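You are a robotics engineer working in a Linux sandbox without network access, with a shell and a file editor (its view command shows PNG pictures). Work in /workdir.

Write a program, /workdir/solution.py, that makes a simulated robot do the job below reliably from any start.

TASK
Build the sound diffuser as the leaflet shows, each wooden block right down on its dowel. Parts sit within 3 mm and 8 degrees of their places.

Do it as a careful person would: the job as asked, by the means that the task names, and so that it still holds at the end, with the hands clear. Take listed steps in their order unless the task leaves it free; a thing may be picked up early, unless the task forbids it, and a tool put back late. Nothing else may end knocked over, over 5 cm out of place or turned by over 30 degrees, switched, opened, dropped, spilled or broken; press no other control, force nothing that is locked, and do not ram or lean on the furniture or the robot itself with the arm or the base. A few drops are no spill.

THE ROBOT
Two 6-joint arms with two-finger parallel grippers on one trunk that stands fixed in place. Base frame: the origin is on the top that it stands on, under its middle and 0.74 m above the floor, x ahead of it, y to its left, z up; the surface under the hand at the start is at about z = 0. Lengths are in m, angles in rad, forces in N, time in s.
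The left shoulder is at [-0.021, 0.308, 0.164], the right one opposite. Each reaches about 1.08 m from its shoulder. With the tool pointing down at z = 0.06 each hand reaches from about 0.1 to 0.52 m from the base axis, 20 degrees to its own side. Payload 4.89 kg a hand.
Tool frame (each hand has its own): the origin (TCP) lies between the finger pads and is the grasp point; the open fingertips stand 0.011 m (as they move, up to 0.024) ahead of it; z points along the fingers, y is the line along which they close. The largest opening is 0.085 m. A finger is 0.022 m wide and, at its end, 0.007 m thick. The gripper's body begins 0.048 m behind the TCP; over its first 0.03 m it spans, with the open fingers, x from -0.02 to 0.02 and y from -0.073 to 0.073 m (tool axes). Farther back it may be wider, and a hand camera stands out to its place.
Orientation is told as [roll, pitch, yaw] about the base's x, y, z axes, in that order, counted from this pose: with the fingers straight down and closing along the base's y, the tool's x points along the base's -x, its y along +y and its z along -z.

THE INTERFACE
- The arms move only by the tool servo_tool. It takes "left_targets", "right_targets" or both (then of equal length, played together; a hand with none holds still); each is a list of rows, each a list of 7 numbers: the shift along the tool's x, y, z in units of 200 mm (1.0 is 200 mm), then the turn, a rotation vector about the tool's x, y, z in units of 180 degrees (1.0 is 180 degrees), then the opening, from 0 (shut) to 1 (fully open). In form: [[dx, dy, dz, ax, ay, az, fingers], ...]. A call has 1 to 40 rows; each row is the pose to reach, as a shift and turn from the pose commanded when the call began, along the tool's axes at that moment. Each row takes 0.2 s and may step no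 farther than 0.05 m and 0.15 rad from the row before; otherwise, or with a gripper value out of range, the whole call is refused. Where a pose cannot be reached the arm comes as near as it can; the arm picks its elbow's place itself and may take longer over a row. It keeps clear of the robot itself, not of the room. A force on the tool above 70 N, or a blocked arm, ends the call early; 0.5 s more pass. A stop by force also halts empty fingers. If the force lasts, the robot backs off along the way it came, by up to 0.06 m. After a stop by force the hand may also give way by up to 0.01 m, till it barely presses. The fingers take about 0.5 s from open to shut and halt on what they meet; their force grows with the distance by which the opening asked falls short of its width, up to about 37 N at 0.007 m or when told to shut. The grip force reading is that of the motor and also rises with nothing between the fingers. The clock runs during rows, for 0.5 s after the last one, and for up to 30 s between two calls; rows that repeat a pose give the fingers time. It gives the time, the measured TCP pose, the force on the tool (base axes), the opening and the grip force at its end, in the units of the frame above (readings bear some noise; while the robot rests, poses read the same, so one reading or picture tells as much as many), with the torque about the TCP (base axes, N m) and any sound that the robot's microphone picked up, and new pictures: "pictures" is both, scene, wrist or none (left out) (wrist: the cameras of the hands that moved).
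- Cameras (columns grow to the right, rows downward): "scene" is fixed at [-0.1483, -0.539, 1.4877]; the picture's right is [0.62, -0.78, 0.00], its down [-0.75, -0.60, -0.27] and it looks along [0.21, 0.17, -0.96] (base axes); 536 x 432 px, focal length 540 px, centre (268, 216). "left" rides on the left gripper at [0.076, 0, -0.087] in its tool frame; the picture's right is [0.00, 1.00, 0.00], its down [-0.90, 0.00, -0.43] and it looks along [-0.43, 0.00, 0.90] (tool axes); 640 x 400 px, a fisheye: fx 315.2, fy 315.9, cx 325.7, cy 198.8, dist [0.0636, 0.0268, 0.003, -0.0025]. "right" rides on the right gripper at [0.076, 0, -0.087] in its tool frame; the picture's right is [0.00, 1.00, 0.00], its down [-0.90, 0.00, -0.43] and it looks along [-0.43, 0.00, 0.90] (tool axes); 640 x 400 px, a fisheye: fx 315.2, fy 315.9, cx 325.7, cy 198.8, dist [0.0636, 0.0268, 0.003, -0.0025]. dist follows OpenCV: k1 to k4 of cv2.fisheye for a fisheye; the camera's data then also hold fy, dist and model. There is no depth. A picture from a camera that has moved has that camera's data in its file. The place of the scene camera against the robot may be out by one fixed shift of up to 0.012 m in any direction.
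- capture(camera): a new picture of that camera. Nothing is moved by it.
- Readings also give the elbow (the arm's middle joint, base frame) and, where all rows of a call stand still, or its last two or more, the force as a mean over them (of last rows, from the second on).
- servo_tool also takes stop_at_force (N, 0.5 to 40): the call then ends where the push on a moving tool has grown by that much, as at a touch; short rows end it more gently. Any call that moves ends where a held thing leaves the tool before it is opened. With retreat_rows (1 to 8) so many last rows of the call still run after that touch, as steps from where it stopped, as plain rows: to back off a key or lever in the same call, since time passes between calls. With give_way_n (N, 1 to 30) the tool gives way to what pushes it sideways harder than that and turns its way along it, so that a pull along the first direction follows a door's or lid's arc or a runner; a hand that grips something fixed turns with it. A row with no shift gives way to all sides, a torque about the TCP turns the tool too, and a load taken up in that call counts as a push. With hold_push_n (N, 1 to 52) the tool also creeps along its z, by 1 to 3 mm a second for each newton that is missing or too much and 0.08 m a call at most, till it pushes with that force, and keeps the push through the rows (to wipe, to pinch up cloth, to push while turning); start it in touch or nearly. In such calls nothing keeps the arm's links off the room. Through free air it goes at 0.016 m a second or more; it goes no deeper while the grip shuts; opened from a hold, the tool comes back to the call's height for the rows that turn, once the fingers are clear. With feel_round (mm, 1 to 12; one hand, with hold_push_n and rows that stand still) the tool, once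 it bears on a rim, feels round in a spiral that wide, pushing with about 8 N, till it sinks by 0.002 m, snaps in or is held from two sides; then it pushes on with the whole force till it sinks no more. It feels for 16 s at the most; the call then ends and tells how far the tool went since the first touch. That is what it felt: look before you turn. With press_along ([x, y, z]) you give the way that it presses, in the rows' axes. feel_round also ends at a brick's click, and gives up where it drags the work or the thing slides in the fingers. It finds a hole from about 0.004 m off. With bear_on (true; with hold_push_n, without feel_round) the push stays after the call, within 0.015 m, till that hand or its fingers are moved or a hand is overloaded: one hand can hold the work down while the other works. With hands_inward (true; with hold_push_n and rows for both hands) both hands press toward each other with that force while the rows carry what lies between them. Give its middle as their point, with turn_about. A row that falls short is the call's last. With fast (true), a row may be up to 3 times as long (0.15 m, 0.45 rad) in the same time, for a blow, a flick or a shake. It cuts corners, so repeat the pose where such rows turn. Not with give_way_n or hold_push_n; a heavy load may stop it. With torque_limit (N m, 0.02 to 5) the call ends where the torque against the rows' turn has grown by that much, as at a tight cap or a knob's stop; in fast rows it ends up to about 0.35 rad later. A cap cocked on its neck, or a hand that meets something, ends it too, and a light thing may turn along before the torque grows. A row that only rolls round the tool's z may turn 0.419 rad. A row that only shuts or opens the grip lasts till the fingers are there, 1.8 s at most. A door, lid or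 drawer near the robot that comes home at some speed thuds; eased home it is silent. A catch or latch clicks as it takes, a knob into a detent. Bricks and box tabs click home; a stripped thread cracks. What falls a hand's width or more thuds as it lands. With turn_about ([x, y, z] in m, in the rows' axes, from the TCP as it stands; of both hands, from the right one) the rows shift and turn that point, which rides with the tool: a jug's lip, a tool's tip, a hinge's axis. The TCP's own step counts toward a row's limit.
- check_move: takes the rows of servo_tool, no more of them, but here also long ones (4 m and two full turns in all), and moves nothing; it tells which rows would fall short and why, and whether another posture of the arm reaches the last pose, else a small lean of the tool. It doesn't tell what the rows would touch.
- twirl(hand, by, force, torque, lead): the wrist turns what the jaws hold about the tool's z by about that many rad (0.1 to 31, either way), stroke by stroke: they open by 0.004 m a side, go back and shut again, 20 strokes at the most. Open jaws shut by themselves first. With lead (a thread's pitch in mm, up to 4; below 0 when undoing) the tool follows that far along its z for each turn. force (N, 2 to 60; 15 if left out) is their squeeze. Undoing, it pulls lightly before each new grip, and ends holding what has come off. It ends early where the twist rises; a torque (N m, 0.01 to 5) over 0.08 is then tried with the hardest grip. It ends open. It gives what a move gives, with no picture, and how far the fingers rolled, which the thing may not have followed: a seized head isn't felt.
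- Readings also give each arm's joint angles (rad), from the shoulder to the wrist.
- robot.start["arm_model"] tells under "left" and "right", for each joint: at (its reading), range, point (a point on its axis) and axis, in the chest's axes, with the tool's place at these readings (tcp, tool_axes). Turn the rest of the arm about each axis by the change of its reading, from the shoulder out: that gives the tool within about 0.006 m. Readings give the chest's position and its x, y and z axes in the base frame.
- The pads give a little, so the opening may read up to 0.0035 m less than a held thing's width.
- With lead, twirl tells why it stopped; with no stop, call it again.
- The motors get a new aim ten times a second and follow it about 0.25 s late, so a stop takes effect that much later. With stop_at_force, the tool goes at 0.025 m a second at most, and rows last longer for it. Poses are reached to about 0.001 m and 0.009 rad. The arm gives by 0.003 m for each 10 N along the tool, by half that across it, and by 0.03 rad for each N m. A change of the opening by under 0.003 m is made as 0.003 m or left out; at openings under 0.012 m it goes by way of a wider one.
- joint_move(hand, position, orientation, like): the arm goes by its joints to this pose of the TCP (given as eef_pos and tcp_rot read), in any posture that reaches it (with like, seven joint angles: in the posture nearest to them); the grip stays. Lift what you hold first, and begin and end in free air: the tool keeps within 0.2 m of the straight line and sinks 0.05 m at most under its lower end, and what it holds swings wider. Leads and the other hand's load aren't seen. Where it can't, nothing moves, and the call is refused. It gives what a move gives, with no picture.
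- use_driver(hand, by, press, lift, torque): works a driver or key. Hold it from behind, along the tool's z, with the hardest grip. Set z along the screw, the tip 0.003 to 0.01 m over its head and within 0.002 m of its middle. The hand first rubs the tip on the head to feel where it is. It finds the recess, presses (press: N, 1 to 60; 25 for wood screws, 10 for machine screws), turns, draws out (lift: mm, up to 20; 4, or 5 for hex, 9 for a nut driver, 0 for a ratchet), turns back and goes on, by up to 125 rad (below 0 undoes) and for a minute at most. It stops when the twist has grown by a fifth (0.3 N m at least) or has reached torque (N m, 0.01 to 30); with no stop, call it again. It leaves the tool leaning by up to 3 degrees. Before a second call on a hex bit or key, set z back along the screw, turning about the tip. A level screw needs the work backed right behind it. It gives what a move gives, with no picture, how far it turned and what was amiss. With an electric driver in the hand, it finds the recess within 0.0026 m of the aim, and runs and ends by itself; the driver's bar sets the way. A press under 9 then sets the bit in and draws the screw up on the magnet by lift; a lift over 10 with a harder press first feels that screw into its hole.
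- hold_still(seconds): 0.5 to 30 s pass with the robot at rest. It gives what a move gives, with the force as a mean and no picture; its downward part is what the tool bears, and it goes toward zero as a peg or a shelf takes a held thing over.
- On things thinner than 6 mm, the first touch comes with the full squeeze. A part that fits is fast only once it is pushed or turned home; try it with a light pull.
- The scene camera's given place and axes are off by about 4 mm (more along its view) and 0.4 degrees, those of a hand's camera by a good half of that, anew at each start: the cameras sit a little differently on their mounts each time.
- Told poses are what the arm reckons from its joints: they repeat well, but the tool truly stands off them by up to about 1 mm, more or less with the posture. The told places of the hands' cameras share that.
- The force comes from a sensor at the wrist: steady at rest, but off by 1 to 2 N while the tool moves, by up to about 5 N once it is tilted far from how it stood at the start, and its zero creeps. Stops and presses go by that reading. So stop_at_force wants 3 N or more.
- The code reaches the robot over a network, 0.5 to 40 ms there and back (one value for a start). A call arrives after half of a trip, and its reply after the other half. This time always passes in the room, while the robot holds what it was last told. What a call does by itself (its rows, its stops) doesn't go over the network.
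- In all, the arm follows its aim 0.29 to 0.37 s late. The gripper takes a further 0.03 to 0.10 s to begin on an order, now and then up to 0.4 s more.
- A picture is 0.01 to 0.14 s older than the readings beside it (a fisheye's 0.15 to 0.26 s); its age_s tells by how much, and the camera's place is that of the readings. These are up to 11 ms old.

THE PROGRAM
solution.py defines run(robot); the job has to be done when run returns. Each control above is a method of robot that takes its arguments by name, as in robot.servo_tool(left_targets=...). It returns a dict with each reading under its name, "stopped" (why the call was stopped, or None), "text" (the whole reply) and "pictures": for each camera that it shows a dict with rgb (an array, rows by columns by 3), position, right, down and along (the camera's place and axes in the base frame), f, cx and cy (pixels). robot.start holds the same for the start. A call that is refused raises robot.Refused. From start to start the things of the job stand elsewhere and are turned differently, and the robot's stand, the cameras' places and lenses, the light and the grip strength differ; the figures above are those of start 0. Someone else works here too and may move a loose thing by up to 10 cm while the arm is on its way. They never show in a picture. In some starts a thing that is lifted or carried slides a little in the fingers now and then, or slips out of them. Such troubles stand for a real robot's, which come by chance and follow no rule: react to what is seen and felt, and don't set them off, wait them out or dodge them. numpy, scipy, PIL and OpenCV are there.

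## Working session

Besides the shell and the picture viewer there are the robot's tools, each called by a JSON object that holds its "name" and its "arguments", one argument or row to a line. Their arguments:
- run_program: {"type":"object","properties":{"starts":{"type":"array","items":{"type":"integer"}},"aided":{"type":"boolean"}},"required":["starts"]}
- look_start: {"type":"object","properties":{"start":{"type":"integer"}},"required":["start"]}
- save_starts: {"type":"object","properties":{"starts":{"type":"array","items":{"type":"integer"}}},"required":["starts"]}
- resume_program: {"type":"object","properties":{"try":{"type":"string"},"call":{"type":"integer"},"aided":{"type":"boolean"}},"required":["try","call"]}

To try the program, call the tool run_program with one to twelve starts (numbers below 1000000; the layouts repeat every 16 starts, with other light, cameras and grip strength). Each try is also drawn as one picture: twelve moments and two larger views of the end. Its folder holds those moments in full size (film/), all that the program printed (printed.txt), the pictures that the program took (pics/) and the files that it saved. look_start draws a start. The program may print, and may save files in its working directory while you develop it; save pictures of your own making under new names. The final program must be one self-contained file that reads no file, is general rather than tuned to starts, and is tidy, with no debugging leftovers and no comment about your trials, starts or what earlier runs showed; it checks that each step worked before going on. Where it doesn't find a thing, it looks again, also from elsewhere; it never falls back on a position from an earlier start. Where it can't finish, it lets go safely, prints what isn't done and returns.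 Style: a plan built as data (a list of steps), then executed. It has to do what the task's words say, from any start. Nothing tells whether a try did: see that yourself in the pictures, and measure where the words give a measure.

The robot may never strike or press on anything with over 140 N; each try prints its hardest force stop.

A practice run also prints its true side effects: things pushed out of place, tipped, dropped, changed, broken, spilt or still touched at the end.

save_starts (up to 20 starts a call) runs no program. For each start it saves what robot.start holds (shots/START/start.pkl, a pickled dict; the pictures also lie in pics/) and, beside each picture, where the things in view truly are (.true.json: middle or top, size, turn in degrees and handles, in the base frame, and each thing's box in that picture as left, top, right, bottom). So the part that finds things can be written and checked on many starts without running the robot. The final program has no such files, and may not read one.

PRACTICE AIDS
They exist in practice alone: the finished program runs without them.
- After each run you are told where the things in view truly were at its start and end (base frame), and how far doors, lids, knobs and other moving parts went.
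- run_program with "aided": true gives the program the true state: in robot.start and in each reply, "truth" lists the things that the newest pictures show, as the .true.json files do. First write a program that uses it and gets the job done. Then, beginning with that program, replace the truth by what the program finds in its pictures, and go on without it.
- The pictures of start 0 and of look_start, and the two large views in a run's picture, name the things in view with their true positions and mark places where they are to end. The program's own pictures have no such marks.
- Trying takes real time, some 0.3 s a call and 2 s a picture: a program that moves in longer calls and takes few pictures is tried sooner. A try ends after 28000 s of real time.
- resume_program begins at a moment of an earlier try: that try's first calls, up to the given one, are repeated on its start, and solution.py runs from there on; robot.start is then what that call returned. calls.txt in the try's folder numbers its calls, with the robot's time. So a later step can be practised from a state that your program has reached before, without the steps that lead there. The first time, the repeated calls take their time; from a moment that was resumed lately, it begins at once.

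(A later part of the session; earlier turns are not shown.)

```bash
cd /workdir; cat src/38_blocks.py src/39_fallen.py
```

```text
# ------------------------------------------------------------------ the loose blocks

TOP_TINTS = {"maple": (-0.27, -0.17, 0.48), "cherry": (0.11, 0.07, 0.14),
             "padauk": (0.42, -0.27, -0.13), "walnut": (-0.06, -0.25, -0.42)}
SIDE_TINTS = {"maple": (0.04, -0.04, -0.4), "cherry": (0.36, 0.24, -0.8),
              "padauk": (0.74, -0.12, -1.1), "walnut": (0.17, -0.07, -1.4)}
TRAY_TINT = (-0.31, -0.41, 0.15)
SHADOW = np.array([-0.15, -0.25, -0.8])  # what the hand's shadow adds to a tint
FLIP = pose(turn=(np.pi, 0, 0))
FACES = np.concatenate([np.eye(3), -np.eye(3)])
FACE_SPOTS = np.array([[np.roll([sign, a, b], axis) for a, b in product((-0.6, 0, 0.6), repeat=2)]
                       for sign in (1, -1) for axis in range(3)])
SLOPES = (0.3, 0.985)  # how far up a face's normal points: between steep, slanting and level


@dataclass(eq=False)
class Block:
    """A loose block. Its frame lies in its middle, with z along its length and the hole toward -z."""
    wood: str
    pose: np.ndarray
    merit: float = 0.0  # how well the picture agreed
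    distance: float = 1.0  # from the camera that measured it
    doubtful: bool = False  # seen badly, or perhaps no longer there
    proof: float = 0.0  # of which end has the hole

    @property
    def solid(self):
        return Box(self.pose, block_half(self.wood))

    @property
    def standing(self):
        return self.pose[2, 2] > 0.99 and self.pose[2, 3] < HEIGHT[self.wood] / 2 + 0.005

    def note_ends(self, view, others):
        """Look for the hole, a dark spot in one end, and turn the frame round if it is in the other."""
        for sign in (1, -1):
            rings = np.concatenate([0.002 * CORNERS, 0.009 * CORNERS]) * [1, 1, 0]
            spots = out_of(self.pose, rings + sign * HEIGHT[self.wood] / 2 * UP)
            facing = unit(view.eye - spots.mean(0)) @ self.pose[:3, 2] * sign
            if facing > 0.45 and view.sees(spots, others).all():
                brightness = view.tints(spots)[:, 2]
                darkness = np.sort(brightness[4:])[1] - brightness[:4].mean()
                self.proof = min(self.proof - sign * facing * np.clip((darkness - 0.22) / 0.15, -1, 3), 1.2)
        if self.proof < 0:
            self.pose, self.proof = self.pose @ FLIP, min(-self.proof, 1.2)


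def tint_miss(tints, expected):
    """How far tints lie from the expected one, given that they may be in shadow."""
    off, weights = tints - expected, np.array([1, 1, 0.4])
    shade = np.clip((off * SHADOW) @ weights ** 2 / (SHADOW ** 2 @ weights ** 2), 0, 1.3)
    return length((off - shade[..., None] * SHADOW) * weights) + 0.08 * shade


def top_candidates(view, centre, radius, wood):
    """Poses at which the picture, laid flat at the height of such a block's top, shows a square of its size."""
    step = 0.002
    points = level_grid(centre, radius, HEIGHT[wood], step)
    colours = cv2.GaussianBlur(view.colours(points), (0, 0), 0.6)
    likely = view.frames(points) & (tint_miss(tint(cv2.blur(colours, (9, 9))) - view.bench, TOP_TINTS[wood]) < 0.3)
    rows, columns = np.nonzero(likely)
    if not len(rows):
        return []
    slopes = colour_slopes(colours)
    yaws = np.radians(np.arange(0, 180, 6))
    edges = []
    for yaw in yaws:
        across = length(slopes[0] * np.cos(yaw, dtype="f") + slopes[1] * np.sin(yaw, dtype="f"))
        along = length(slopes[1] * np.cos(yaw, dtype="f") - slopes[0] * np.sin(yaw, dtype="f"))
        edges.append(np.pad(np.maximum(across - along, 0) / (across + 0.06), 32))
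    scores = []
    for n, yaw in enumerate(yaws[:15]):
        sides = []
        for axis, sign in product((0, 1), (1, -1)):
            normal = np.array([np.cos(yaw + axis * np.pi / 2), np.sin(yaw + axis * np.pi / 2)])
            spots = (sign * normal + np.outer(np.linspace(-0.75, 0.75, 6), normal[::-1] * [-1, 1])) * SIDE / 2 / step
            strength = edges[(n + 15 * axis) % 30]
            sides.append(np.mean([strength[rows + dy, columns + dx] for dx, dy in np.rint(spots).astype(int) + 32], axis=0))
        scores.append((np.mean(sides, axis=0) + np.min(sides, axis=0)) / 2)
    best = np.zeros(likely.shape)
    best[likely] = np.max(scores, axis=0)
    peaks = ((best == ndimage.maximum_filter(best, 9)) & (best > 0.24))[likely]
    return [on_table(*point[:2], yaw, HEIGHT[wood] / 2)
            for point, yaw in zip(points[likely][peaks], yaws[np.argmax(scores, axis=0)[peaks]])]


def face_misses(tints, wood):
    """How far tints lie from this wood's, on a face that is steep, slanting or level."""
    misses = [tint_miss(tints, shade) for shade in np.linspace(SIDE_TINTS[wood], TOP_TINTS[wood], 4)]
    return np.stack([np.min(misses[:2], axis=0), np.min(misses, axis=0), misses[-1]], axis=-1)


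def judge_block(view, wood, frame, others, reach, colour_weight=1.0):
    """Fit a block to the picture by sliding it along the level, and tell how well edges and colours agree."""
    level = on_table(*frame[:2, 3], 0)
    solid = Box(np.linalg.inv(level) @ frame, block_half(wood))
    fit = fit_outline(view, level, block_outline(solid, into(level, view.eye)), [solid], others, (reach, reach, 0, 0, 0, 30 * reach))
    frame, misses = fit.pose @ solid.pose, []
    normals = FACES @ frame[:3, :3].T
    for normal, spots in zip(normals, out_of(frame, FACE_SPOTS[:, ::2] * solid.half)):
        shown, slope = view.sees(spots, others), np.digitize(normal[2], SLOPES)
        if normal[2] == normals[:, 2].max() and shown.sum() < 4:
            return Block(wood, frame)
        if unit(view.eye - spots.mean(0)) @ normal > 0.2 and shown.any():
            misses.append(face_misses(view.tints(spots[shown]), wood)[:, slope].mean() * (0.8, 0.8, 1)[slope])
    return Block(wood, frame, fit.support - colour_weight * max(misses, default=1), length(view.eye - frame[:3, 3]))


def fit_block(view, wood, frame, others, reach):
    """Fit a block in any pose to the picture; the reach is along its own axes."""
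    edges = into(frame, block_outline(Box(frame, block_half(wood)), view.eye, 0.007))
    return fit_outline(view, frame, edges, [Box(np.eye(4), block_half(wood))], others, reach)


def seen_on_dowel(view, wood, place, others):
    """The place itself if the block sits right on it, its pose if it is turned or raised, or None if that does not show."""
    near, far = (fit_block(view, wood, place, others, (0.001, 0.001, rise, 0, 0, turn)) for rise, turn in ((0.003, 0.1), (0.015, 0.8)))
    fit = far if len(far.points) > 1.3 * len(near.points) else near
    shift, turn = difference(place, fit.pose)
    if fit.support < 0.6 or len(fit.points) < 10:
        return None
    return place if shift[2] < 0.004 and abs(turn[2]) < 0.07 else fit.pose


def find_standing(view, centre, radius, known, hints):
    """The blocks that one picture shows standing round this place, or where the hints have them."""
    guesses = [(wood, frame) for wood in HEIGHT for frame in top_candidates(view, centre, radius, wood) if frame[0, 3] > -0.1]
    guesses += [(hint.wood, hint.pose) for hint in hints if hint.standing]
    found = []
    for block in sorted((judge_block(view, *guess, known, 0.003) for guess in guesses), key=lambda block: -block.merit):
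        others = known + [other.solid for other in found]
        if block.merit > 0.25 and box_gaps(*stacked([block.solid]), others)[0] > -0.004:
            block = judge_block(view, block.wood, block.pose, others, 0.002)
            block.doubtful = block.merit < 0.37 + 0.8 * block.distance
            if block.merit > 0.5:
                found.append(block)
    return found


# ------------------------------------------------------------------ fallen blocks

EDGE_FACES = np.array([(a, b) for a in range(6) for b in range(a) if a - b != 3])
EDGE_SPOTS = np.array([FACES[a] + FACES[b] + np.outer(np.linspace(-0.8, 0.8, 4), np.cross(FACES[a], FACES[b]))
                       for a, b in EDGE_FACES])


class Clues:
    """What one picture tells about a block of this wood that is not among the known things."""

    def __init__(self, view, wood, known):
        self.view, self.half = view, block_half(wood)
        pixels = np.moveaxis(np.indices(view.rgb.shape[:2])[::-1], 0, -1)
        twins = [solid for solid in known if np.allclose(solid.half, self.half, atol=0.003)]
        depth, twin_depth = (ray_depths(view.eye, view.rays(pixels[::2, ::2]), boxes).repeat(2, axis=0).repeat(2, axis=1)
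                             for boxes in (view.blinds + known, twins))
        self.depth = np.pad(depth[1:-1, 1:-1], 1)
        colours = cv2.GaussianBlur(view.rgb, (0, 0), 0.8)
        tints = tint(colours) - view.bench
        rival = np.minimum(tint_miss(tints, 0), tint_miss(tints, TRAY_TINT)).clip(max=0.25)
        self.likeness = np.clip((rival[..., None] - face_misses(tints, wood)) / 0.1, -1, (twin_depth > depth)[..., None])
        across, down = colour_slopes(colours)
        edges = ((across + 1j * down) ** 2).sum(-1) / ((across ** 2 + down ** 2).sum(-1) + 0.06 ** 2)
        self.edges = [ndimage.gaussian_filter(edges, blur) * np.hypot(1, 0.7 * blur) for blur in (4, 2, 1)]

    def find(self, points):
        """Where the points fall in the picture, and whether no known thing hides them."""
        pixels = self.view.project(points)
        column, row = np.moveaxis(np.clip(np.rint(pixels).astype(int), 0, np.array(self.depth.shape[::-1]) - 1), -1, 0)
        return pixels, (row, column), length(points - self.view.eye) < self.depth[row, column]

    def middles(self, points):
        """How much each point looks like the middle of such a block."""
        _, at, shown = self.find(points)
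        return cv2.GaussianBlur(self.likeness[..., 1] * (self.depth > 0.15), (0, 0), 8)[at] * shown

    def scores(self, middles, turns, stage):
        """How well each pose of the block agrees with the colours and the edges; later stages are sharper."""
        def placed(spots):
            return (spots.reshape(-1, 3) * self.half @ turns.transpose(0, 2, 1) + middles[:, None]).reshape(-1, *spots.shape)

        normals = FACES @ turns.transpose(0, 2, 1)
        facing = (unit(self.view.eye - placed(FACES)) * normals).sum(-1)
        _, at, shown = self.find(placed(FACE_SPOTS))
        shade = np.digitize(normals[..., 2], SLOPES)[..., None]
        colour = ((self.likeness[(*at, shade)] * shown).mean(-1) * np.maximum(facing, 0)).sum(-1)
        pixels, at, shown = self.find(placed(EDGE_SPOTS))
        along = unit(pixels[:, :, -1] - pixels[:, :, 0]) @ [1, -1j]
        edges = -(self.edges[stage][at] * along[..., None] ** 2).real
        return 0.4 * colour + (((edges - 0.2) * shown).mean(-1) * (facing[:, EDGE_FACES].max(-1) > 0.05)).sum(-1) / 6


def best_pose(clues, wood, seed, known):
    """Breed poses round the seed. Return the best agreement with all pictures, and its pose."""
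    chance, half = np.random.default_rng(0), block_half(wood)
    core = np.outer((-1, 0, 1), (half[2] - half.min()) * UP)
    middles, turns = seed + chance.normal(0, 0.008, (5000, 3)), Rotation.random(5000, chance)
    for step in range(15):
        axes = turns.as_matrix()
        room = point_gaps((core @ axes.transpose(0, 2, 1) + middles[:, None]).reshape(-1, 3), known).reshape(len(axes), -1).min(-1)
        scores = sum(clue.scores(middles, axes, step // 5) for clue in clues) - 200 * np.maximum(half.min() - 0.005 - room, 0)
        best = np.argsort(-scores)[:int(200 * 0.8 ** step)]
        parents = np.resize(best, 1000)
        spread = 0.85 ** step * chance.random((1000, 1)) * (np.arange(1000) >= len(best))[:, None]
        middles = middles[parents] + 0.008 * spread * chance.normal(size=(1000, 3))
        turns = Rotation.from_rotvec(0.3 * spread * chance.normal(size=(1000, 3))) * turns[parents]
    return scores.max(), settled(pose(middles[0], turns[0].as_rotvec()), wood)


def settled(frame, wood):
    """The pose flat on the bench, if this one is close to it."""
    normal = max(FACES @ frame[:3, :3].T, key=lambda normal: normal[2])
    flat = pose(frame[:3, 3]) @ pose(turn=np.cross(normal, UP)) @ pose(-frame[:3, 3]) @ frame
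    drop = flat[2, 3] - abs(flat[2, :3]) @ block_half(wood)
    return raised(flat, -drop) if normal[2] > 0.994 and drop < 0.005 else frame


def fallen_candidates(views, wood, known):
    """Scores and poses for a block of this wood, from the places where its colour gathers."""
    solids = [Box(solid.pose, solid.half + (0.002 if solid.half[0] == SIDE / 2 else -0.004)) for solid in known + [BENCH_TOP]]
    clues = [Clues(view, wood, solids) for view in views]
    points = np.array([level_grid(views[-1].eye * [0.5, 1, 0], 0.5, z, 0.008) for z in np.arange(0.018, 0.18, 0.008)])
    worth = sum(clue.middles(points) for clue in clues)
    worth[worth > 0.5] *= point_gaps(points[worth > 0.5], solids).min(axis=1) > 0.012
    peaks = (worth == ndimage.maximum_filter(worth, 5)) & (worth > 0.5)
    seeds, candidates = points[peaks][np.argsort(-worth[peaks])], []
    while len(seeds) and len(candidates) < 5:
        near = [solid for solid, gap in zip(solids, point_gaps(seeds[:1], solids)[0]) if gap < 0.1]
        candidates.append(best_pose([clue for clue in clues if clue.view.frames(seeds[0])], wood, seeds[0], near + [BENCH_TOP]))
        seeds = seeds[1:][point_gaps(seeds[1:], [Box(candidates[-1][1], block_half(wood))])[:, 0] > 0]
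    return candidates


def find_fallen(views, woods, known):
    """Blocks of these woods in any pose. Those that only one picture shows well are doubtful."""
    guesses = [(score, wood, frame) for wood in woods for score, frame in fallen_candidates(views, wood, known)]
    found = []
    for _, wood, frame in sorted(guesses, key=lambda guess: -guess[0]):
        others = known + [other.solid for other in found]
        block, *rest = sorted((judge_block(view, wood, frame, others, 0.002) for view in views), key=lambda block: -block.merit)
        if block.merit > 0.55 and box_gaps(*stacked([block.solid]), others)[0] > -0.01:
            block.doubtful = not rest or rest[0].merit < 0.62 or block.merit < 0.7
            found.append(block)
    return found
```

```bash
cd /workdir; cat src/40_plan.py
```

```text
# ------------------------------------------------------------------ what is known of the bench

KIT_TOP = FLOOR + max(HEIGHT.values())
BENCH_TOP = box(np.eye(4), (-1, -2, -1), (2, 2, 0))
ROOM_TOP = 0.3  # no thing on the bench is taken to be higher


def slab(top, near=-1.0, right=-2.0, left=2.0):
    return box(np.eye(4), (near, right, -0.5), (2, left, top))


class Bench:
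    """The board, the leaflet and the blocks, as last seen."""

    def __init__(self):
        self.board = self.leaflet = None
        self.built = {}  # wood by cell
        self.blocks = []
        self.extent = []  # the places where the kit's things have been seen
        self.unsettled = False  # a block has fallen and not been looked for yet

    def fixed(self, built=None):
        return (moved(self.board, board_solids(built or self.built)) if self.board is not None else []) \
            + ([self.leaflet.solid] if self.leaflet else [])

    def things(self, but=None):
        return self.fixed() + [block.solid for block in self.blocks if block is not but]

    def sure(self):
        return [block for block in self.blocks if not block.doubtful]

    def known(self, but=None):
        return self.fixed() + [block.solid for block in self.sure() if block is not but]

    def neighbours(self, cell):
        return [other for other in self.built if length(np.subtract(other, cell)) < 1.5]

    def beside(self, margin, top):
        """The bench to both sides of the kit, where other people's things stand."""
        ys = [y for _, y in self.extent]
        return [slab(top, left=min(ys) - margin), slab(top, right=max(ys) + margin)] if ys else [slab(top)]

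    def unknown(self):
        """Where the hands must not go, for not having been looked at."""
        return self.beside(0.2, ROOM_TOP) + ([] if self.leaflet else [slab(ROOM_TOP, near=0.42)])

    def ceiling(self):
        """Ways through the air keep above this. A block that is missing may lie on top of the others."""
        return slab(KIT_TOP + SIDE * self.unsettled)

    def dowels(self):
        half = np.array([DOWEL_RADIUS, DOWEL_RADIUS, DOWEL_TOP / 2])
        return [Box(self.board @ cell_pose(cell, half[2]), half) for cell in CELLS if cell not in self.built]

    def free_cells(self, wood):
        return [cell for cell in CELLS if self.leaflet.pattern[cell] == wood and cell not in self.built]

    def lacking(self, wood):
        """How many blocks of this wood are neither in place nor in sight."""
        return len(self.free_cells(wood)) - sum(block.wood == wood for block in self.sure())

    def wanted(self, woods):
        return [wood for wood in woods if self.lacking(wood) > 0]

    def add(self, found, views):
        """Take in blocks that these pictures showed, and forget the doubtful ones that they account for."""
        for new in found:
            if self.lacking(new.wood) > 0 or new.standing:
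                self.blocks = [new] + [block for block in self.blocks if not block.doubtful or apart(block.pose, new.pose) > SIDE / 2]
                for view in views:
                    if judge_block(view, new.wood, new.pose, self.known(new), 0.001).merit > 0.5:
                        new.note_ends(view, self.known(new))
        self.blocks = [block for block in self.blocks if not block.doubtful or self.lacking(block.wood) > 0]

    def lose(self, wood, place):
        """A block fell from this place; it may have knocked any of those round it."""
        for block in self.blocks:
            block.doubtful |= apart(block.pose, place) < 0.2
        self.blocks.append(Block(wood, resting(wood, *place[:2, 3], 0, 0), doubtful=True))
        self.unsettled = True

    def settle(self):
        """The search is over: what it did not confirm is forgotten."""
        self.blocks, self.unsettled = self.sure(), False


# ------------------------------------------------------------------ planning

GRIP_DEPTH = 0.020  # fingertips stay over a neighbour of the next lower wood
PICK_OPENING, RELEASE_OPENING = 0.058, 0.052
PAD = 0.009  # from the fingertip to the middle of the grip
MOST_LEAN = 1.05
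REST = np.array([-2.0, -0.1, 0.9, 0.8, np.pi / 2, -1.0])  # nearly upright, out of the other arm's way
CAMERA, SIGHT = np.array([0.076, 0, -0.087]), unit(np.array([-0.4, 0, 0.92]))  # in the tool's frame
STANDING, LYING, ON_HEAD = [0], [np.pi / 2, -np.pi / 2], [np.pi]  # a block's turns about the line that the fingers close along

# Take the block with this grasp from the frame start to the frame end; cell is None for a place on the bench.
Move = namedtuple("Move", "cost arm block grasp start end cell")


def grasp_at(height, tilt, back=0.0):
    """The tool's pose in the frame of a block that it holds this high, closing along the block's y."""
    return tool_pose((0, 0, height), 0, tilt) @ pose((0, 0, PAD - fingertip(SIDE) - back))


def top_grasps(wood):
    """The grasps by which a block can be set on its dowel among the others."""
    return np.array([grasp_at(HEIGHT[wood] / 2 - GRIP_DEPTH + PAD * np.cos(tilt) + 0.011 * abs(np.sin(tilt)), tilt)
                     for tilt in np.linspace(-1, 1, 11)])


def hold_depths(wood, grasps):
    """How far inside the block's outline the middle of the grip lies."""
    middles = grasps @ (0, 0, fingertip(SIDE) - PAD, 1)
    return (block_half(wood) - abs(middles[:, :3])).min(axis=1)


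def all_grasps(wood):
    """Grasps from all round, at the ends and along the block, deep and shallow."""
    heights = np.linspace(-1, 1, 2 * round(HEIGHT[wood] / SIDE) + 1) * (HEIGHT[wood] / 2 - 0.011)
    tilts = np.linspace(-np.pi, np.pi, 32, endpoint=False)
    grasps = np.array([grasp_at(*values) for values in product(heights, tilts, (0, 0.009, 0.017))])
    fits = tool_gaps(grasps, hand_boxes(SIDE), [Box(np.eye(4), block_half(wood))]) > -0.001
    return grasps[fits & (hold_depths(wood, grasps) > 0.0019)]


def grasps_for(block):
    return top_grasps(block.wood) if block.standing else all_grasps(block.wood)


def quarters(frames):
    """Each frame of a block with the three that only differ by quarter turns about its length."""
    return (frames[..., None, :, :] @ np.array([pose(turn=(0, 0, n * np.pi / 2)) for n in range(4)])).reshape(-1, 4, 4)


def resting(wood, x, y, yaw, turn):
    """The frame of a block that rests on the bench."""
    frame = on_table(x, y, yaw) @ pose(turn=(0, turn, 0))
    return raised(frame, abs(frame[2, :3]) @ block_half(wood))


def lean_costs(tcps):
    """The hand had best point down, and rather lean its camera down than up."""
    leans = np.arccos(np.clip(-tcps[:, 2, 2], -1, 1))
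    return np.where((leans < MOST_LEAN) & (abs(tcps[:, 2, 1]) < 0.75), 0.3 * leans + 0.3 * leans ** 2 + 0.3 * np.maximum(tcps[:, 2, 0], 0), np.inf)


def suited(wood, grasps, turns):
    """Tell for each grasp whether it can set the block on a free bench in one of these turns."""
    tcps = np.concatenate([resting(wood, 0, 0, 0, turn) @ grasps for turn in turns])
    fine = np.isfinite(lean_costs(tcps)) & (tool_gaps(tcps, hand_boxes(PICK_OPENING), [BENCH_TOP]) > 0.004)
    return fine.reshape(len(turns), -1).any(axis=0)


def hover(arm, tcps, on_board):
    """The poses above these at which the hand and its block clear the whole kit.

    Over the bench the way up keeps between the fingers' faces, and close to the arm's
    own base it slants as the hand leans, round the shoulder.
    """
    result = raised(tcps, KIT_TOP + 0.02)
    if not on_board:
        across, rise = tcps[..., :2, 1], np.clip(tcps[..., 2:3, 1], -0.75, 0.75)
        result[..., :2, 3] -= (KIT_TOP + 0.02) * across * rise / (1 - rise ** 2)
        result[..., :2, 3] -= 0.11 * tcps[..., :2, 2] * (length(tcps[..., :2, 3] - arm.base[:2]) < 0.18)[..., None]
    return result


class Planner:
    """Chooses grasps, places to look from and ways through the air. It moves nothing."""

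    def __init__(self, arms, bench):
        self.arms, self.bench = arms, bench
        self.refused = []  # arms and poses that the robot turned down

    def other(self, arm):
        return next(other for other in self.arms if other is not arm)

    def other_links(self, arm):
        """The other arm's links, once it is at rest."""
        other = self.other(arm)
        return other.links() if other.resting else other.posture(self.rest_joints(other))[1]

    def shoulder_range(self, arm, obstacles):
        """How far the shoulder can swing either way from the board; tall blocks near the base stand in its way."""
        tall = [solid for solid in obstacles if apart(solid.pose, pose(arm.base)) < 0.25 and solid.half[2] > 0.03]
        if not tall:
            return -np.pi, np.pi
        pans = np.linspace(-np.pi, np.pi, 127)
        free = arm.link_gaps(np.array([(pan, -0.3, *REST[2:]) for pan in pans]), tall) > 0.004
        x, y, _ = (self.bench.board[:3, 3] - arm.base) * arm.mirror
        stretches = ndimage.label(free)[0]
        return pans[stretches == stretches[np.argmax(free & (pans > np.arctan2(y, x) - 0.5))]][[0, -1]]

    def rest_joints(self, arm):
        return np.append(max(REST[0], self.shoulder_range(arm, self.bench.things())[0] + 0.15), REST[1:])

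    def change_cost(self, arm):
        return 0.5 * (not self.other(arm).resting) + 3 * (not arm.calibrated)

    def body_costs(self, arm, tcps, obstacles):
        """How awkward each pose is for the arm itself; infinite where it cannot be taken."""
        joints = arm.joints_for(tcps)
        gaps = arm.body_gaps(joints, self.other_links(arm))
        if (gaps > 0).any():
            gaps[gaps > 0] = np.minimum(gaps[gaps > 0], arm.link_gaps(joints[gaps > 0], obstacles) - 0.004)
            low, high = self.shoulder_range(arm, obstacles)
            gaps[(joints[:, 0] < low - 0.1) | (joints[:, 0] > high + 0.1)] = -1
        for side, tcp in self.refused:
            gaps[(side == arm.side) & (abs(tcps - tcp).max(axis=(1, 2)) < 0.02)] = -1
        return np.where(gaps > 0, 25 * np.maximum(0.02 - gaps, 0), np.inf)

    def options(self, arm, wood, frames, grasps, obstacles, on_board):
        """The cost of coming down with each grasp (rows) on each frame of a block (columns); infinite if it cannot be done."""
        tcps = (frames @ grasps[:, None]).reshape(-1, 4, 4)
        rises = hover(arm, tcps, on_board) - tcps
        hand = hand_boxes(RELEASE_OPENING if on_board else PICK_OPENING)
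        costs, worst = lean_costs(tcps), np.zeros(len(tcps))
        alive = np.isfinite(costs)
        gaps = tool_gaps(tcps[alive], hand, obstacles + [BENCH_TOP] + self.bench.unknown() + self.bench.dowels() * (not on_board))
        costs[alive] += np.where(gaps > 0.0025, 30 * np.maximum(0.012 - gaps, 0), np.inf)
        for share in (0, 1, 0.08, 0.25, 0.5, 0.75):
            alive = np.nonzero(np.isfinite(costs + worst))[0]
            poses = tcps[alive] + share * rises[alive]
            worst[alive] = np.maximum(worst[alive], self.body_costs(arm, poses, obstacles))
            if share and not on_board:
                solid = Box(np.eye(4), block_half(wood) - 0.004 * (share < 0.1))
                gaps = tool_gaps(poses @ np.linalg.inv(grasps[alive // len(frames)]), [solid], obstacles)
                worst[alive[np.minimum(gaps + 0.002, tool_gaps(poses, hand, obstacles)) < 0]] = np.inf
        alive = np.isfinite(costs + worst)
        bulk = tool_gaps(tcps[alive], hand[:3], obstacles + [BENCH_TOP])
        strays = tool_gaps(tcps[alive], hand, self.bench.beside(0.07, KIT_TOP))
        costs[alive] += 25 * np.maximum(0.02 - bulk, 0) + np.clip(-30 * strays, 0, 1.5)
        return (costs + worst).reshape(len(grasps), len(frames)) + 30 * np.maximum(0.011 - hold_depths(wood, grasps), 0)[:, None]

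    def best_frame(self, move, frames, on_board):
        """The frame for the block that suits the move's arm and grasp best, or None."""
        costs = self.options(move.arm, move.block.wood, frames, move.grasp[None], self.bench.things(move.block), on_board)[0]
        return frames[costs.argmin()] if np.isfinite(costs).any() else None

    def moves(self, block, start, ends, grasps, cell=None):
        """The moves that bring the block from the start to each of the ends, the cheapest first."""
        moves, starts, obstacles = [], quarters(start), self.bench.things(block)
        for arm in self.arms:
            picks = self.options(arm, block.wood, starts, grasps, obstacles, False)
            best = [n for n in np.argsort(picks.min(axis=1))[:16] if np.isfinite(picks[n]).any()]
            if best:
                costs = picks[best].min(axis=1)[:, None] + self.options(arm, block.wood, ends, grasps[best], obstacles, cell is not None)
                moves += [Move(cost + self.change_cost(arm), arm, block, grasps[n], starts[picks[n].argmin()], end, cell)
                          for end, cost, n in zip(ends, costs.min(axis=0), np.take(best, costs.argmin(axis=0))) if np.isfinite(cost)]
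        return sorted(moves, key=lambda move: move.cost)

    def can_take(self, wood, frames, grasps, obstacles, on_board=False):
        """Tell for each frame of a block whether a hand can come down on it."""
        costs = [self.options(arm, wood, quarters(frames), grasps, obstacles, on_board) for arm in self.arms]
        return np.isfinite(costs).any(axis=(0, 1)).reshape(-1, 4).any(axis=1)

    def next_cell(self, wood):
        """The free cell of this wood to fill first: going backward, the one that best bears being last drops out."""
        bench = self.bench
        cells = bench.free_cells(wood)

        def cost_if_last(cell):
            place = bench.board @ seat(cell, wood)
            obstacles = bench.fixed({**bench.built, **{other: wood for other in cells if other != cell}})
            return min(self.options(arm, wood, quarters(place), top_grasps(wood), obstacles, True).min()
                       + 5 * apart(place, pose(arm.base)) for arm in self.arms)

        while len(cells) > 1:
            cells.remove(min(cells, key=cost_if_last))
        return cells[0]

    def next_move(self, wood, cell):
        """The move that fills the cell, or else one that must come before it. Fallen blocks are stood up first."""
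        bench = self.bench
        fallen = sorted((block for block in bench.sure() if not block.standing), key=lambda block: -block.pose[2, 3])
        move = first(map(self.set_aside, fallen)) or first(self.clear_way(block.wood, block.pose, block) for block in fallen)
        if move:
            return move
        place = bench.board @ seat(cell, wood)
        blocks = [block for block in bench.sure() if block.wood == wood and block.standing]

        def to_place(block, frame):
            return self.moves(block, frame, quarters(place), top_grasps(wood), cell)

        moves = [move for block in blocks for move in to_place(block, block.pose)]
        if moves:
            move = min(moves, key=lambda move: move.cost + self.convenience(move.start))
            return self.rescue(move) or move
        return first(self.set_aside(block, lambda spot: to_place(block, spot)) for block in blocks) \
            or self.clear_way(wood, place) or first(self.clear_way(wood, block.pose, block) for block in blocks)

    def convenience(self, frame):
        """Blocks that lie far from the board, or behind a shoulder, are best taken early."""
        arm = min(self.arms, key=lambda arm: length(arm.base - self.bench.board[:3, 3]))
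        x, y, _ = (frame[:3, 3] - arm.base) * arm.mirror
        return 1.5 * (min(np.arctan2(y, x), 0) - apart(frame, self.bench.board))

    def rescue(self, move):
        """Set aside a block that no arm could get at any more after this move."""
        bench = self.bench
        then, at_last = bench.fixed({**bench.built, move.cell: move.block.wood}), bench.fixed(bench.leaflet.pattern)
        return first(self.set_aside(block, lambda spot: self.can_take(block.wood, spot, top_grasps(block.wood), at_last)[0])
                     for block in bench.sure() if block is not move.block and block.standing
                     and not self.can_take(block.wood, block.pose, top_grasps(block.wood), then)[0])

    def clear_way(self, wood, frame, own=None):
        """Set aside a loose block that keeps the hand from this one, or from this place on the board."""
        bench, frames = self.bench, quarters(frame)
        grasps, others = grasps_for(own) if own else top_grasps(wood), [block for block in bench.sure() if block is not own]
        if not others or self.can_take(wood, frame, grasps, bench.things(own), not own)[0]:
            return None
        costs = np.min([self.options(arm, wood, frames, grasps, bench.fixed(), not own) for arm in self.arms], axis=0)
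        tcps = (frames @ grasps[:, None])[np.isfinite(costs)]
        blocked = np.array([tool_gaps(tcps, hand_boxes(PICK_OPENING), [block.solid]) < 0.005 for block in others]).T
        ranking = np.argsort(costs[np.isfinite(costs)] + blocked.sum(axis=1))
        hindrances = dict.fromkeys(others[n] for n in np.nonzero(blocked[ranking])[1])
        return first(self.set_aside(block, lambda spot: apart(spot, frame) > 0.17) for block in hindrances)

    def free_spots(self, block, turns):
        """Frames for the block on the kit's part of the bench, those with most room first."""
        (near, right), (far, left) = np.min(self.bench.extent, axis=0), np.max(self.bench.extent, axis=0)
        reach = (HEIGHT[block.wood] if turns == LYING else SIDE) / 2
        points = np.array(list(product(np.arange(near, far, 0.03), np.arange(right, left, 0.03), [SIDE / 2])))
        bases = [rod_box(arm.base * [1, 1, 0], arm.base, 0.13) for arm in self.arms] + [rod_box(*rod) for rod in TRUNK]
        room = point_gaps(points, self.bench.things(block) + bases).min(axis=1)
        worth = np.minimum(room, 0.12) - 0.05 * length(points - block.pose[:3, 3])
        worth[room < np.hypot(reach, SIDE / 2) + 0.007] = -1
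        spots = []
        while worth.max() > -1 and len(spots) < 360 // len(turns) ** 2:
            point = points[np.argmax(worth)]
            worth[length(points - point) < 0.05] = -1
            spots += [resting(block.wood, *point[:2], yaw, turn) for yaw in np.radians(np.arange(0, 360, 30)) for turn in turns]
        return np.array(spots).reshape(-1, 4, 4)

    def set_aside(self, block, suits=None):
        """A move that stands the block on a free spot that suits, or else brings a fallen block nearer to standing."""
        wood, grasps = block.wood, grasps_for(block)
        stages = [(STANDING, None)] if block.standing else [(STANDING, None), (LYING, STANDING), (LYING, LYING), (ON_HEAD, LYING)]
        for turns, next_turns in stages:
            moves = self.moves(block, block.pose, self.free_spots(block, turns), grasps[suited(wood, grasps, turns)])
            next_grasps = grasps[suited(wood, grasps, next_turns)] if next_turns else None
            move = first(move for move in moves[:60 if next_turns else None] if (not suits or suits(move.end))
                         and (not next_turns or self.can_take(wood, move.end, next_grasps, self.bench.things(block))[0]))
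            if move:
                return move
        return None

    def put_away(self, move):
        """The move with another end on the bench, for a block that is already in the fingers."""
        for turns in (STANDING, LYING, ON_HEAD):
            spots = self.free_spots(move.block, turns)
            end = self.best_frame(move, spots[length(spots[:, :2, 3] - move.end[:2, 3]) > 0.06], False)
            if end is not None:
                return move._replace(end=end, cell=None)
        return None

    def viewpoints(self, target, distance, earlier, arms, sight):
        """Arms and poses from which to look at the target along the sight, the best first and unlike the earlier ones."""
        bench, choices = self.bench, []
        yaws, tilts, ranges = np.array(list(product(np.radians(np.arange(0, 360, 30)), (0.25, -0.05, 0.55, 0.85, -0.4), (1, 1.35)))).T
        tcps = np.array([tool_pose((0, 0, 0), yaw, tilt) for yaw, tilt in zip(yaws, tilts)])
        sights = tcps[:, :3, :3] @ SIGHT
        eyes = target - distance * ranges[:, None] * sights
        tcps[:, :3, 3] = eyes - tcps[:, :3, :3] @ CAMERA
        patch = level_grid(target, 0.11, target[2], 0.05).reshape(-1, 3)
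        for arm in arms:
            free = tool_gaps(tcps, arm.boxes(), bench.things() + bench.unknown() + [bench.ceiling()]) > 0.02
            costs = self.body_costs(arm, tcps, bench.things()) + self.change_cost(arm) + 2 * (ranges - sights @ sight)
            for n in np.nonzero(free & np.isfinite(costs))[0]:
                joints = arm.joints_for(tcps[n])
                rods = arm.posture(joints)[1][:-1] + self.other_links(arm) + TRUNK
                cost = costs[n] + 0.08 * length(joints - arm.joints())
                cost += 3 * hidden(eyes[n], patch, [rod_box(*rod) for rod in rods] + bench.fixed()[2:]).mean()
                cost += sum(np.exp(-(length(view.eye - eyes[n]) / 0.08) ** 2)
                            + 0.5 * np.exp(-length(view.pose[:3, 0] - tcps[n, :3, 1]) ** 2) for view in earlier[-4:])
                choices.append((cost, arm, tcps[n]))
        return [choice[1:] for choice in sorted(choices, key=lambda choice: choice[0])]

    def route(self, arm, goal):
        """The tool poses, one a row, of a way through the air to these joint angles; None if there is none."""
        start, links, things, carried = arm.joints(), self.other(arm).links(), self.bench.things(), arm.boxes()
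        air = things + self.bench.unknown() + [self.bench.ceiling()]

        def gaps(joints):
            return np.array([arm.body_gaps(joints, links) - 0.005, arm.link_gaps(joints, things) - 0.003,
                             tool_gaps(arm.posture(joints)[0], carried, air) - 0.008]).T

        def postures(way):
            return np.concatenate([swing(arm, a, b) for a, b in zip(way, way[1:])])

        def clear(way):
            return np.isfinite(way).all() and (gaps(postures(way)) > least).all()

        def lifted(joints, by):
            higher = arm.joints_for(raised(arm.posture(joints)[0], by))
            return higher + 2 * np.pi * np.round((joints - higher) / (2 * np.pi))

        def ways():
            rolls = [roll for roll in goal[5] + 2 * np.pi * np.arange(-1, 2) if abs(roll) < 4.8]
            ends = [np.append(goal[:5], roll) for roll in sorted(rolls, key=lambda roll: abs(roll - start[5]))]
            for end in ends:
                yield [start, end]
                yield from ([start, lifted((start + end) / 2, by), end] for by in (0.05, 0.12, 0.22))
                yield from ([start, lifted(start, by), lifted(end, by), end] for by in (0.06, 0.15, 0.28))
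            chance = np.random.default_rng(0)
            vias = np.array([start, *ends])[chance.integers(len(ends) + 1, size=(2, 1500))]
            vias = vias[0] + (vias[1] - vias[0]) * chance.random((1500, 1))
            vias += chance.normal(size=(1500, 6)) * chance.random((1500, 1)) * [0.6, 0.5, 0.6, 0.6, 0.5, 0.8]
            vias = vias[(gaps(vias) > 0).all(axis=1) & (length(arm.joints_for(arm.posture(vias)[0])[:, :5] - vias[:, :5]) < 0.01)]
            yield from joined_trees([[start]], [[end] for end in ends], vias[:300], clear)

        least = np.minimum(gaps(np.array([start, goal])).min(axis=0) - 0.001, 0)
        return next((list(arm.posture(postures(way))[0]) for way in ways() if clear(way)), None)


def joined_trees(outward, inward, vias, clear):
    """Grow two trees of ways through the vias; yield a whole way whenever they meet."""
    for via in vias:
        grown = []
        for tree in (outward, inward):
            nearest = sorted(tree, key=lambda way: length(way[-1] - via) + 0.3 * len(way))[:2]
            way = next((way + [via] for way in nearest if clear([way[-1], via])), None)
            if way:
                tree.append(way)
                grown.append(way)
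        if len(grown) == 2:
            yield grown[0] + grown[1][-2::-1]
```

```bash
cd /workdir; cat src/dbg.py; cat dev.py; cat lg.py; cat t38.py; cat t21.py; cat src/e7.py
```

```text
# ---- debugging layer (not part of the final program)
import pickle, time, traceback, copy
np.set_printoptions(precision=4,suppress=True,linewidth=200)
LOG=open('log.txt','w');VIEWS=[];B=[None]
def L(*a):
    b=B[0];t=max(x.reply.get('clock',0) for x in b.arms) if b else 0
    print('%6.1f'%t,*a,file=LOG,flush=True)
def P(T): return '(%.4f %.4f %.4f y%.1f)'%(*T[:3,3],np.degrees(yaw_of(T)))
def D(a,b):
    s,t=difference(a,b);return '[%.1f %.1f %.1f mm %.0f %.0f %.0f mrad]'%(*(s*1e3),*(t*1e3))
def wrap(cls,name,before=None,after=None):
    f=getattr(cls,name) if cls else globals()[name]
    def g(*a,**k):
        if before: before(*a,**k)
        try: r=f(*a,**k)
        except Trouble as e: L('  !',name,e);raise
        if after: after(r,*a,**k)
        return r
    setattr(cls,name,g) if cls else globals().__setitem__(name,g)
wrap(Builder,'__init__',after=lambda r,s,robot:B.__setitem__(0,s))
def _look(v,s,arm):
    n=len(VIEWS);VIEWS.append(1);v.n=n
    pic=dict(arm.reply['pictures'][arm.side]);pic['rgb']=cv2.imencode('.png',np.ascontiguousarray(pic['rgb']))[1]
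    b=s.bench
    pickle.dump(dict(pic=pic,mount=arm.mount,blinds=[tuple(x) for x in v.blinds[:len(v.blinds)-bool(arm.load)]],tcp=arm.tcp,side=arm.side,width=arm.width,board=b.board,built=dict(b.built),leaflet=b.leaflet and tuple(b.leaflet.solid),
        blocks=[dict(vars(x)) for x in b.blocks],load=arm.load and dict(vars(arm.load)),truth=arm.reply.get('truth')),open('v%03d.pkl'%n,'wb'))
    L('  view',n,arm.side,P(arm.tcp),'cpu %.0f'%time.process_time())
wrap(Builder,'look',after=_look)
def _note(r,s,reply):
    if B[0] and (reply.get('stopped') and 'changed by as much' not in reply['stopped'] or 'sound' in reply.get('text','')): L('   stop',P(s.tcp),reply[s.side+'_contact_force'],s.width,(reply.get('stopped') or '')[:130],[l for l in reply['text'].split('\n') if 'sound' in l])
wrap(Arm,'note',after=_note)
for n in 'lift_hands find_board read_leaflet withdraw travel rise put_down free_hand insert'.split(): wrap(Builder,n)
wrap(Builder,'find_board',after=lambda r,s:L('board',P(s.bench.board)))
wrap(Builder,'calibrate',after=lambda r,s,a:L('cal',a.side,D(np.eye(4),a.mount),P(s.bench.board)))
wrap(None,'calibrate',after=lambda r,v,f,g:L('   miss %.2f'%r[2],['%.2f'%x.support for x in f]))
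wrap(Builder,'read_leaflet',after=lambda r,s:L('leaflet',P(s.bench.leaflet.solid.pose),' '.join(''.join(s.bench.leaflet.pattern[c,r][0] for c in range(5)) for r in range(4))))
wrap(Builder,'take_in',after=lambda r,s,v,c,rad,lying=False:(rad>.2 or any(b.doubtful for b in s.bench.blocks) or any(s.bench.lacking(w) for w in HEIGHT)) and L('   lacking',[s.bench.lacking(w) for w in HEIGHT],'missing',[(b.wood,P(b.pose)) for b in s.bench.blocks if b.doubtful]))
wrap(None,'find_blocks',after=lambda r,*a,**k:r and L('   new',['%s%s%s (%.3f %.3f) %.2f/%.2f'%(b.wood[0],'' if b.upright else '~','?'*int(b.doubtful),*b.pose[:2,3],b.merit,b.distance) for b in r]))
wrap(Builder,'pick',before=lambda s,m:L('PICK',m.arm.side,m.block.wood,P(m.start),'tilt',m.tilt,'->',m.cell,P(m.end)))
wrap(None,'fit_block',after=lambda r,v,w,f,*a:L('    fit_block',D(f,r.pose),'%.2f'%r.support,len(r.points)))
wrap(None,'fit_board',after=lambda r,v,f,*a:L('    fit_board',D(f,r.pose),'%.2f'%r.support,len(r.points)))
wrap(Builder,'lower',after=lambda r,s,a,t,h,ob,**k:(setattr(a,'target',t),(h<=0 or r) and L('   lower',r,'h %.4f'%h,'dz %.1f'%(1e3*(a.tcp[2,3]-t[2,3])),D(t,a.tcp),a.reply[a.side+'_contact_force'])))
wrap(Arm,'feel_round',after=lambda r,a:L('   FEEL',a.load.wood,'dz %.1f'%(1e3*(a.tcp[2,3]-a.target[2,3])),D(a.target,a.tcp),a.reply['text'].split('clock')[0][:200].replace('\n',' ')))
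def _fl(s,a,v):
    v.before=a.load.pose
wrap(Builder,'follow_load',before=_fl,after=lambda r,s,a,v:length(difference(v.before,a.load.pose)[0])>.003 and L('   SLID',D(v.before,a.load.pose)))
wrap(Builder,'check_seat',after=lambda r,s,v,c:L('   seat',c,r))
wrap(Arm,'reaches',after=lambda r,s,t:r or L('   not reached',P(t),s.robot.check_move(**{s.side+'_targets':s.rows([t],s.opening)})['text'][:400]))
def _world(r,s,*a):
    b=s.bench
    if not a: pickle.dump((b.board,tuple(b.leaflet.solid),b.leaflet.pattern,[(x.wood,x.pose) for x in b.sure()]),open('world.pkl','wb'))
wrap(Builder,'find_blocks',after=_world)
_run=run
def run(robot):
    try: _run(robot)
    except Exception: L(traceback.format_exc());print(traceback.format_exc()[-600:])
    L('END cpu %.0f'%time.process_time())
import glob,pickle,sys,time
for f in sorted(glob.glob('/workdir/src/[0-9]*.py')): exec(compile(open(f).read(),f,'exec'))
from PIL import Image, ImageDraw
np.set_printoptions(precision=4,suppress=True,linewidth=170)
def logs():
    out={}
    for f in sorted(glob.glob('/workdir/runs/007_start*/log.pkl')):
        out[int(f.split('start')[1].split('/')[0])]=pickle.load(open(f,'rb'))
    return dict(sorted(out.items()))
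class FakeRobot:
    def __init__(s,n): s.start=pickle.load(open(f'/workdir/shots/{n}/start.pkl','rb'))
ARMS={k:Arm(FakeRobot(0),k) for k in('left','right')}
def mkview(e,mount=np.eye(4),things=[]):
    a=ARMS[e['side']];o=ARMS['left' if e['side']=='right' else 'right']
    rods=a.posture(a.joints_for(e['tcp']))[1][:-1]+o.posture(np.array([-2.2,0,1.4,1.4,np.pi/2,-1.0]))[1]+TRUNK
    return View(e['pic'],mount,moved(e['tcp'],hand_boxes(e['width']))+[rod_box(*r) for r in rods],things)
def truth(log):
    T={}
    for e in log:
        for t in e['truth']: T[t['name'],tuple(t['centre'])]=t
    b=[t for t in T.values() if t['name']=='dowel board'][0]
    board=on_table(*b['centre'][:2],np.radians(b['yaw']))@pose((0,0.008,0))
    return board,[(t['name'].split()[0],on_table(*t['centre'][:2],np.radians(t['yaw']),HEIGHT[t['name'].split()[0]]/2)) for t in T.values() if t is not b]
def draw(view,items,scale=2,crop=None):
    im=Image.fromarray(view.rgb.astype('uint8')).resize((640*scale,400*scale),Image.BICUBIC);d=ImageDraw.Draw(im)
    for pts,col in items:
        uv=pts if pts.shape[-1]==2 else view.project(pts)
        for u,v in ((uv.reshape(-1,2)+0.5)*scale-0.5): d.ellipse((u-0.8,v-0.8,u+0.8,v+0.8),fill=col)
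    return im.crop([c*scale for c in crop]) if crop else im
def sheet(ims,cols,out='/workdir/v/a.png'):
    w=max(i.width for i in ims);h=max(i.height for i in ims)
    W=Image.new('RGB',(w*cols,h*((len(ims)+cols-1)//cols)))
    for k,i in enumerate(ims): W.paste(i,((k%cols)*w,(k//cols)*h))
    W.save(out)
def loadv(run,n):
    import glob as G
    e=pickle.load(open(G.glob(f'/workdir/runs/{run}/v%03d.pkl'%n)[0],'rb'));e['pic']['rgb']=cv2.imdecode(e['pic']['rgb'],1)
    b=Bench();b.board=e['board'];b.built=e['built'];b.blocks=[Block(*x.values()) for x in e['blocks']];b.leaflet=e['leaflet'] and Leaflet(Box(*e['leaflet']),{})
    v=View(e['pic'],e['mount'],[Box(*x) for x in e['blinds']],b.things());v.tcp=e['tcp'];v.load=e['load'] and Block(*e['load'].values());v.side=e['side'];v.e=e
    return v,b
import re
def cases(run):
    out=[];wood=None
    for l in open(f'runs/{run}/log.txt'):
        if 'DROPPED' in l: wood=l.split()[2];xy=np.array(re.findall(r'-?\d+\.\d+',l[l.index('('):]),float)[:2]
        if 'VIEWS' in l: out.append((wood,xy,eval(l[l.index('['):])))
    return out
def prep(s,ns):
    vs=[loadv('014_start'+s,n) for n in ns];b=vs[0][1];vs=[v for v,_ in vs]
    for v in vs:
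        f=fit_board(v,b.board,b.built,[x.solid for x in b.blocks],(0.008,0.008,0,0,0,0.05))
        if f.support>.55: b.board=f.pose
        for x in b.sure():
            seen=judge_block(v,x.wood,x.pose,b.fixed()+[o.solid for o in b.sure() if o is not x],.005,.4)
            if seen.distance<.33:
                x.doubtful=seen.merit<.45
                if not x.doubtful: x.pose=seen.pose
    return vs,b
import re,sys,glob,numpy as np
np.set_printoptions(precision=1,suppress=True,linewidth=200)
for f in sorted(glob.glob(f'runs/{sys.argv[1]}_start*/log.txt')):
    L=open(f).read().split('\n');out=[];cur=None
    for l in L:
        if 'PICK' in l:
            p=l.split();cur=[p[3][0]+('L' if p[2]=='left' else '')+('>' if 'None' in l else '')];out.append(cur)
        elif cur is None: continue
        elif 'SLID' in l: cur.append('SLID'+l[l.index('['):])
        elif 'fit_block' in l:
            v=np.array(re.findall(r'-?\d+\.?\d*',l[l.index('['):]),float)
            if v[6]<.7: cur.append('s%.2f'%v[6])
            elif np.linalg.norm(v[:3])>2 or abs(v[3:6]).max()>40: cur.append(str(v[:6]))
        elif 'FEEL' in l: cur.append('F'+l.split()[4])
        elif 'left the tool' in l: cur.append('DROP')
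        elif 'seat' in l and 'False' in l: cur.append('NOSEAT')
        elif '! pick' in l and 'slipped' not in l: cur.append('!')
    print(f.split('/')[1],' '.join(','.join(c) for c in out)[:900],L[-2][:30])
exec(open('dev.py').read())
import collections
for run in sys.argv[1:]:
    C=collections.Counter();bad=collections.defaultdict(list);prev=0;unc=[]
    for n in range(len(glob.glob(f'runs/{run}/v*.pkl'))):
        v,b=loadv(run,n);new=list(b.built)[-1] if len(b.built)>prev else None;prev=len(b.built)
        if not b.built or length(v.eye[:2]-b.board[:2,3])>.2 or (not new and n%3): continue
        if v.load: v.blinds+=moved(v.tcp,[v.load.solid])
        f=fit_board(v,b.board,b.built,[x.solid for x in b.blocks],(0.005,0.005,0,0,0,0.03),(0,0,0.001,0.004,0.004,0))
        if f.support<.55: C['noboard']+=1;continue
        b.board=on_table(*f.pose[:2,3],yaw_of(f.pose))
        for c,w in b.built.items():
            p=b.board@seat(c,w);r=seen_on_dowel(v,w,p,[s for s in b.known() if apart(s.pose,p)>.001])
            k='none' if r is None else 'ok' if r is p else 'askew';C[k]+=1
            if c==new and k!='ok': unc.append((n,w[0],k))
            if k=='askew': s_,t_=difference(p,r);bad[c,w[0]].append('%d:%.0f/%.0f'%(n,s_[2]*1e3,np.degrees(t_[2])))
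    print(run,dict(C),'new not ok',unc,dict(bad),flush=True)
exec(open('dev.py').read())
def show(run,n,crop=None,scale=1):
    v,b=loadv(run,n);items=[]
    if b.board is not None:
        others=[x.solid for x in b.blocks]+(moved(v.tcp,[v.load.solid]) if v.load else [])
        f=fit_board(v,b.board,b.built,others,(0.004, 0.004, 0, 0, 0, 0.02))
        E=board_outline(b.built,into(f.pose,v.eye));E=E[v.sees(out_of(f.pose,E),grown(moved(f.pose,board_solids(b.built)),-.001)+others).all(-1)]
        items+=[(out_of(f.pose,E[:,2]),'red'),(f.pixels,'lime')]
    if v.load: items.append((block_outline(moved(v.tcp,[v.load.solid])[0],v.eye),'cyan'))
    for x in b.blocks:
        p=block_outline(x.solid,v.eye);p=p[v.frames(p).all(-1)]
        if len(p): items.append((p[:,::2],'magenta' if x.doubtful else 'yellow'))
    im=draw(v,items,scale,crop);ImageDraw.Draw(im).text((4,4),f'{run} {n}',fill='white');return im
if __name__=='__main__':
    sc=int(sys.argv[1]);run=sys.argv[2]
    sheet([show(run,int(n),None,sc) for n in sys.argv[3:]],2 if sc==1 else 1)


# ---- experiment: let blocks fall on the board, and look at them
def run(robot):
  try:
    b=Builder(robot);bench=b.bench
    for f in (b.lift_hands,b.find_board,b.calibrate_nearer_camera,b.read_leaflet,b.find_blocks): f()
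    r=np.random.default_rng(int(abs(bench.board[1,3])*1e6))
    k=int(r.choice([2,4,6,8,10,12,13,15]));steps=building_steps(b)
    L('K',k);carry_out(steps[:k])
    for d in range(4):
        woods=[w for w in HEIGHT if any(x.wood==w and x.upright for x in bench.sure())][:2]
        if not woods: break
        wood=woods[d%len(woods)]
        moves=[m for x in bench.sure() if x.wood==wood and x.upright for m in b.planner.moves(x,quarters(x.pose),quarters(bench.board@cell_pose((2,1.5),KIT_TOP+.03)),(9,9))]
        moves=[m for m in moves if m.arm.calibrated and not m.arm.resting] or moves
        if not moves: continue
        m=min(moves,key=lambda m:m.cost);arm=m.arm
        try:
            if not arm.calibrated: b.calibrate(arm)
            b.pick(m)
            for _ in range(30):
                c=(r.uniform(-.5,4.5),r.uniform(-.5,3.5))
                T=bench.board@cell_pose(c,KIT_TOP+.05+HEIGHT[wood]/2)@pose(turn=(0,0,r.uniform(-3,3)))@pose(turn=(0,r.uniform(-.5,.5),0))@grasp_of(wood,m.tilt)
                if np.isfinite(b.planner.body_costs(arm,T[None],bench.things())[0]) and b.planner.route(arm,arm.joints_for(T)): break
            b.travel(arm,T);arm.load=None;arm.grip(.07)
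        except Trouble as e:
            L('trouble',e);b.free_hand(m)
        L('DROPPED',wood,P(arm.tcp));views=[]
        for n in range(6):
            a=r.uniform(0,6.28)
            v=b.look_at(np.append(arm.tcp[:2,3],.05) if not views else target,.3,views,sight=unit(np.array([.5*np.cos(a),.5*np.sin(a),-1])) if n>1 else -UP) if n or (target:=np.append(arm.tcp[:2,3],.05)) is not None else None
            if v: views.append(v)
        L('VIEWS',[v.n for v in views])
  except Exception: L(traceback.format_exc());print(traceback.format_exc()[-600:])
```

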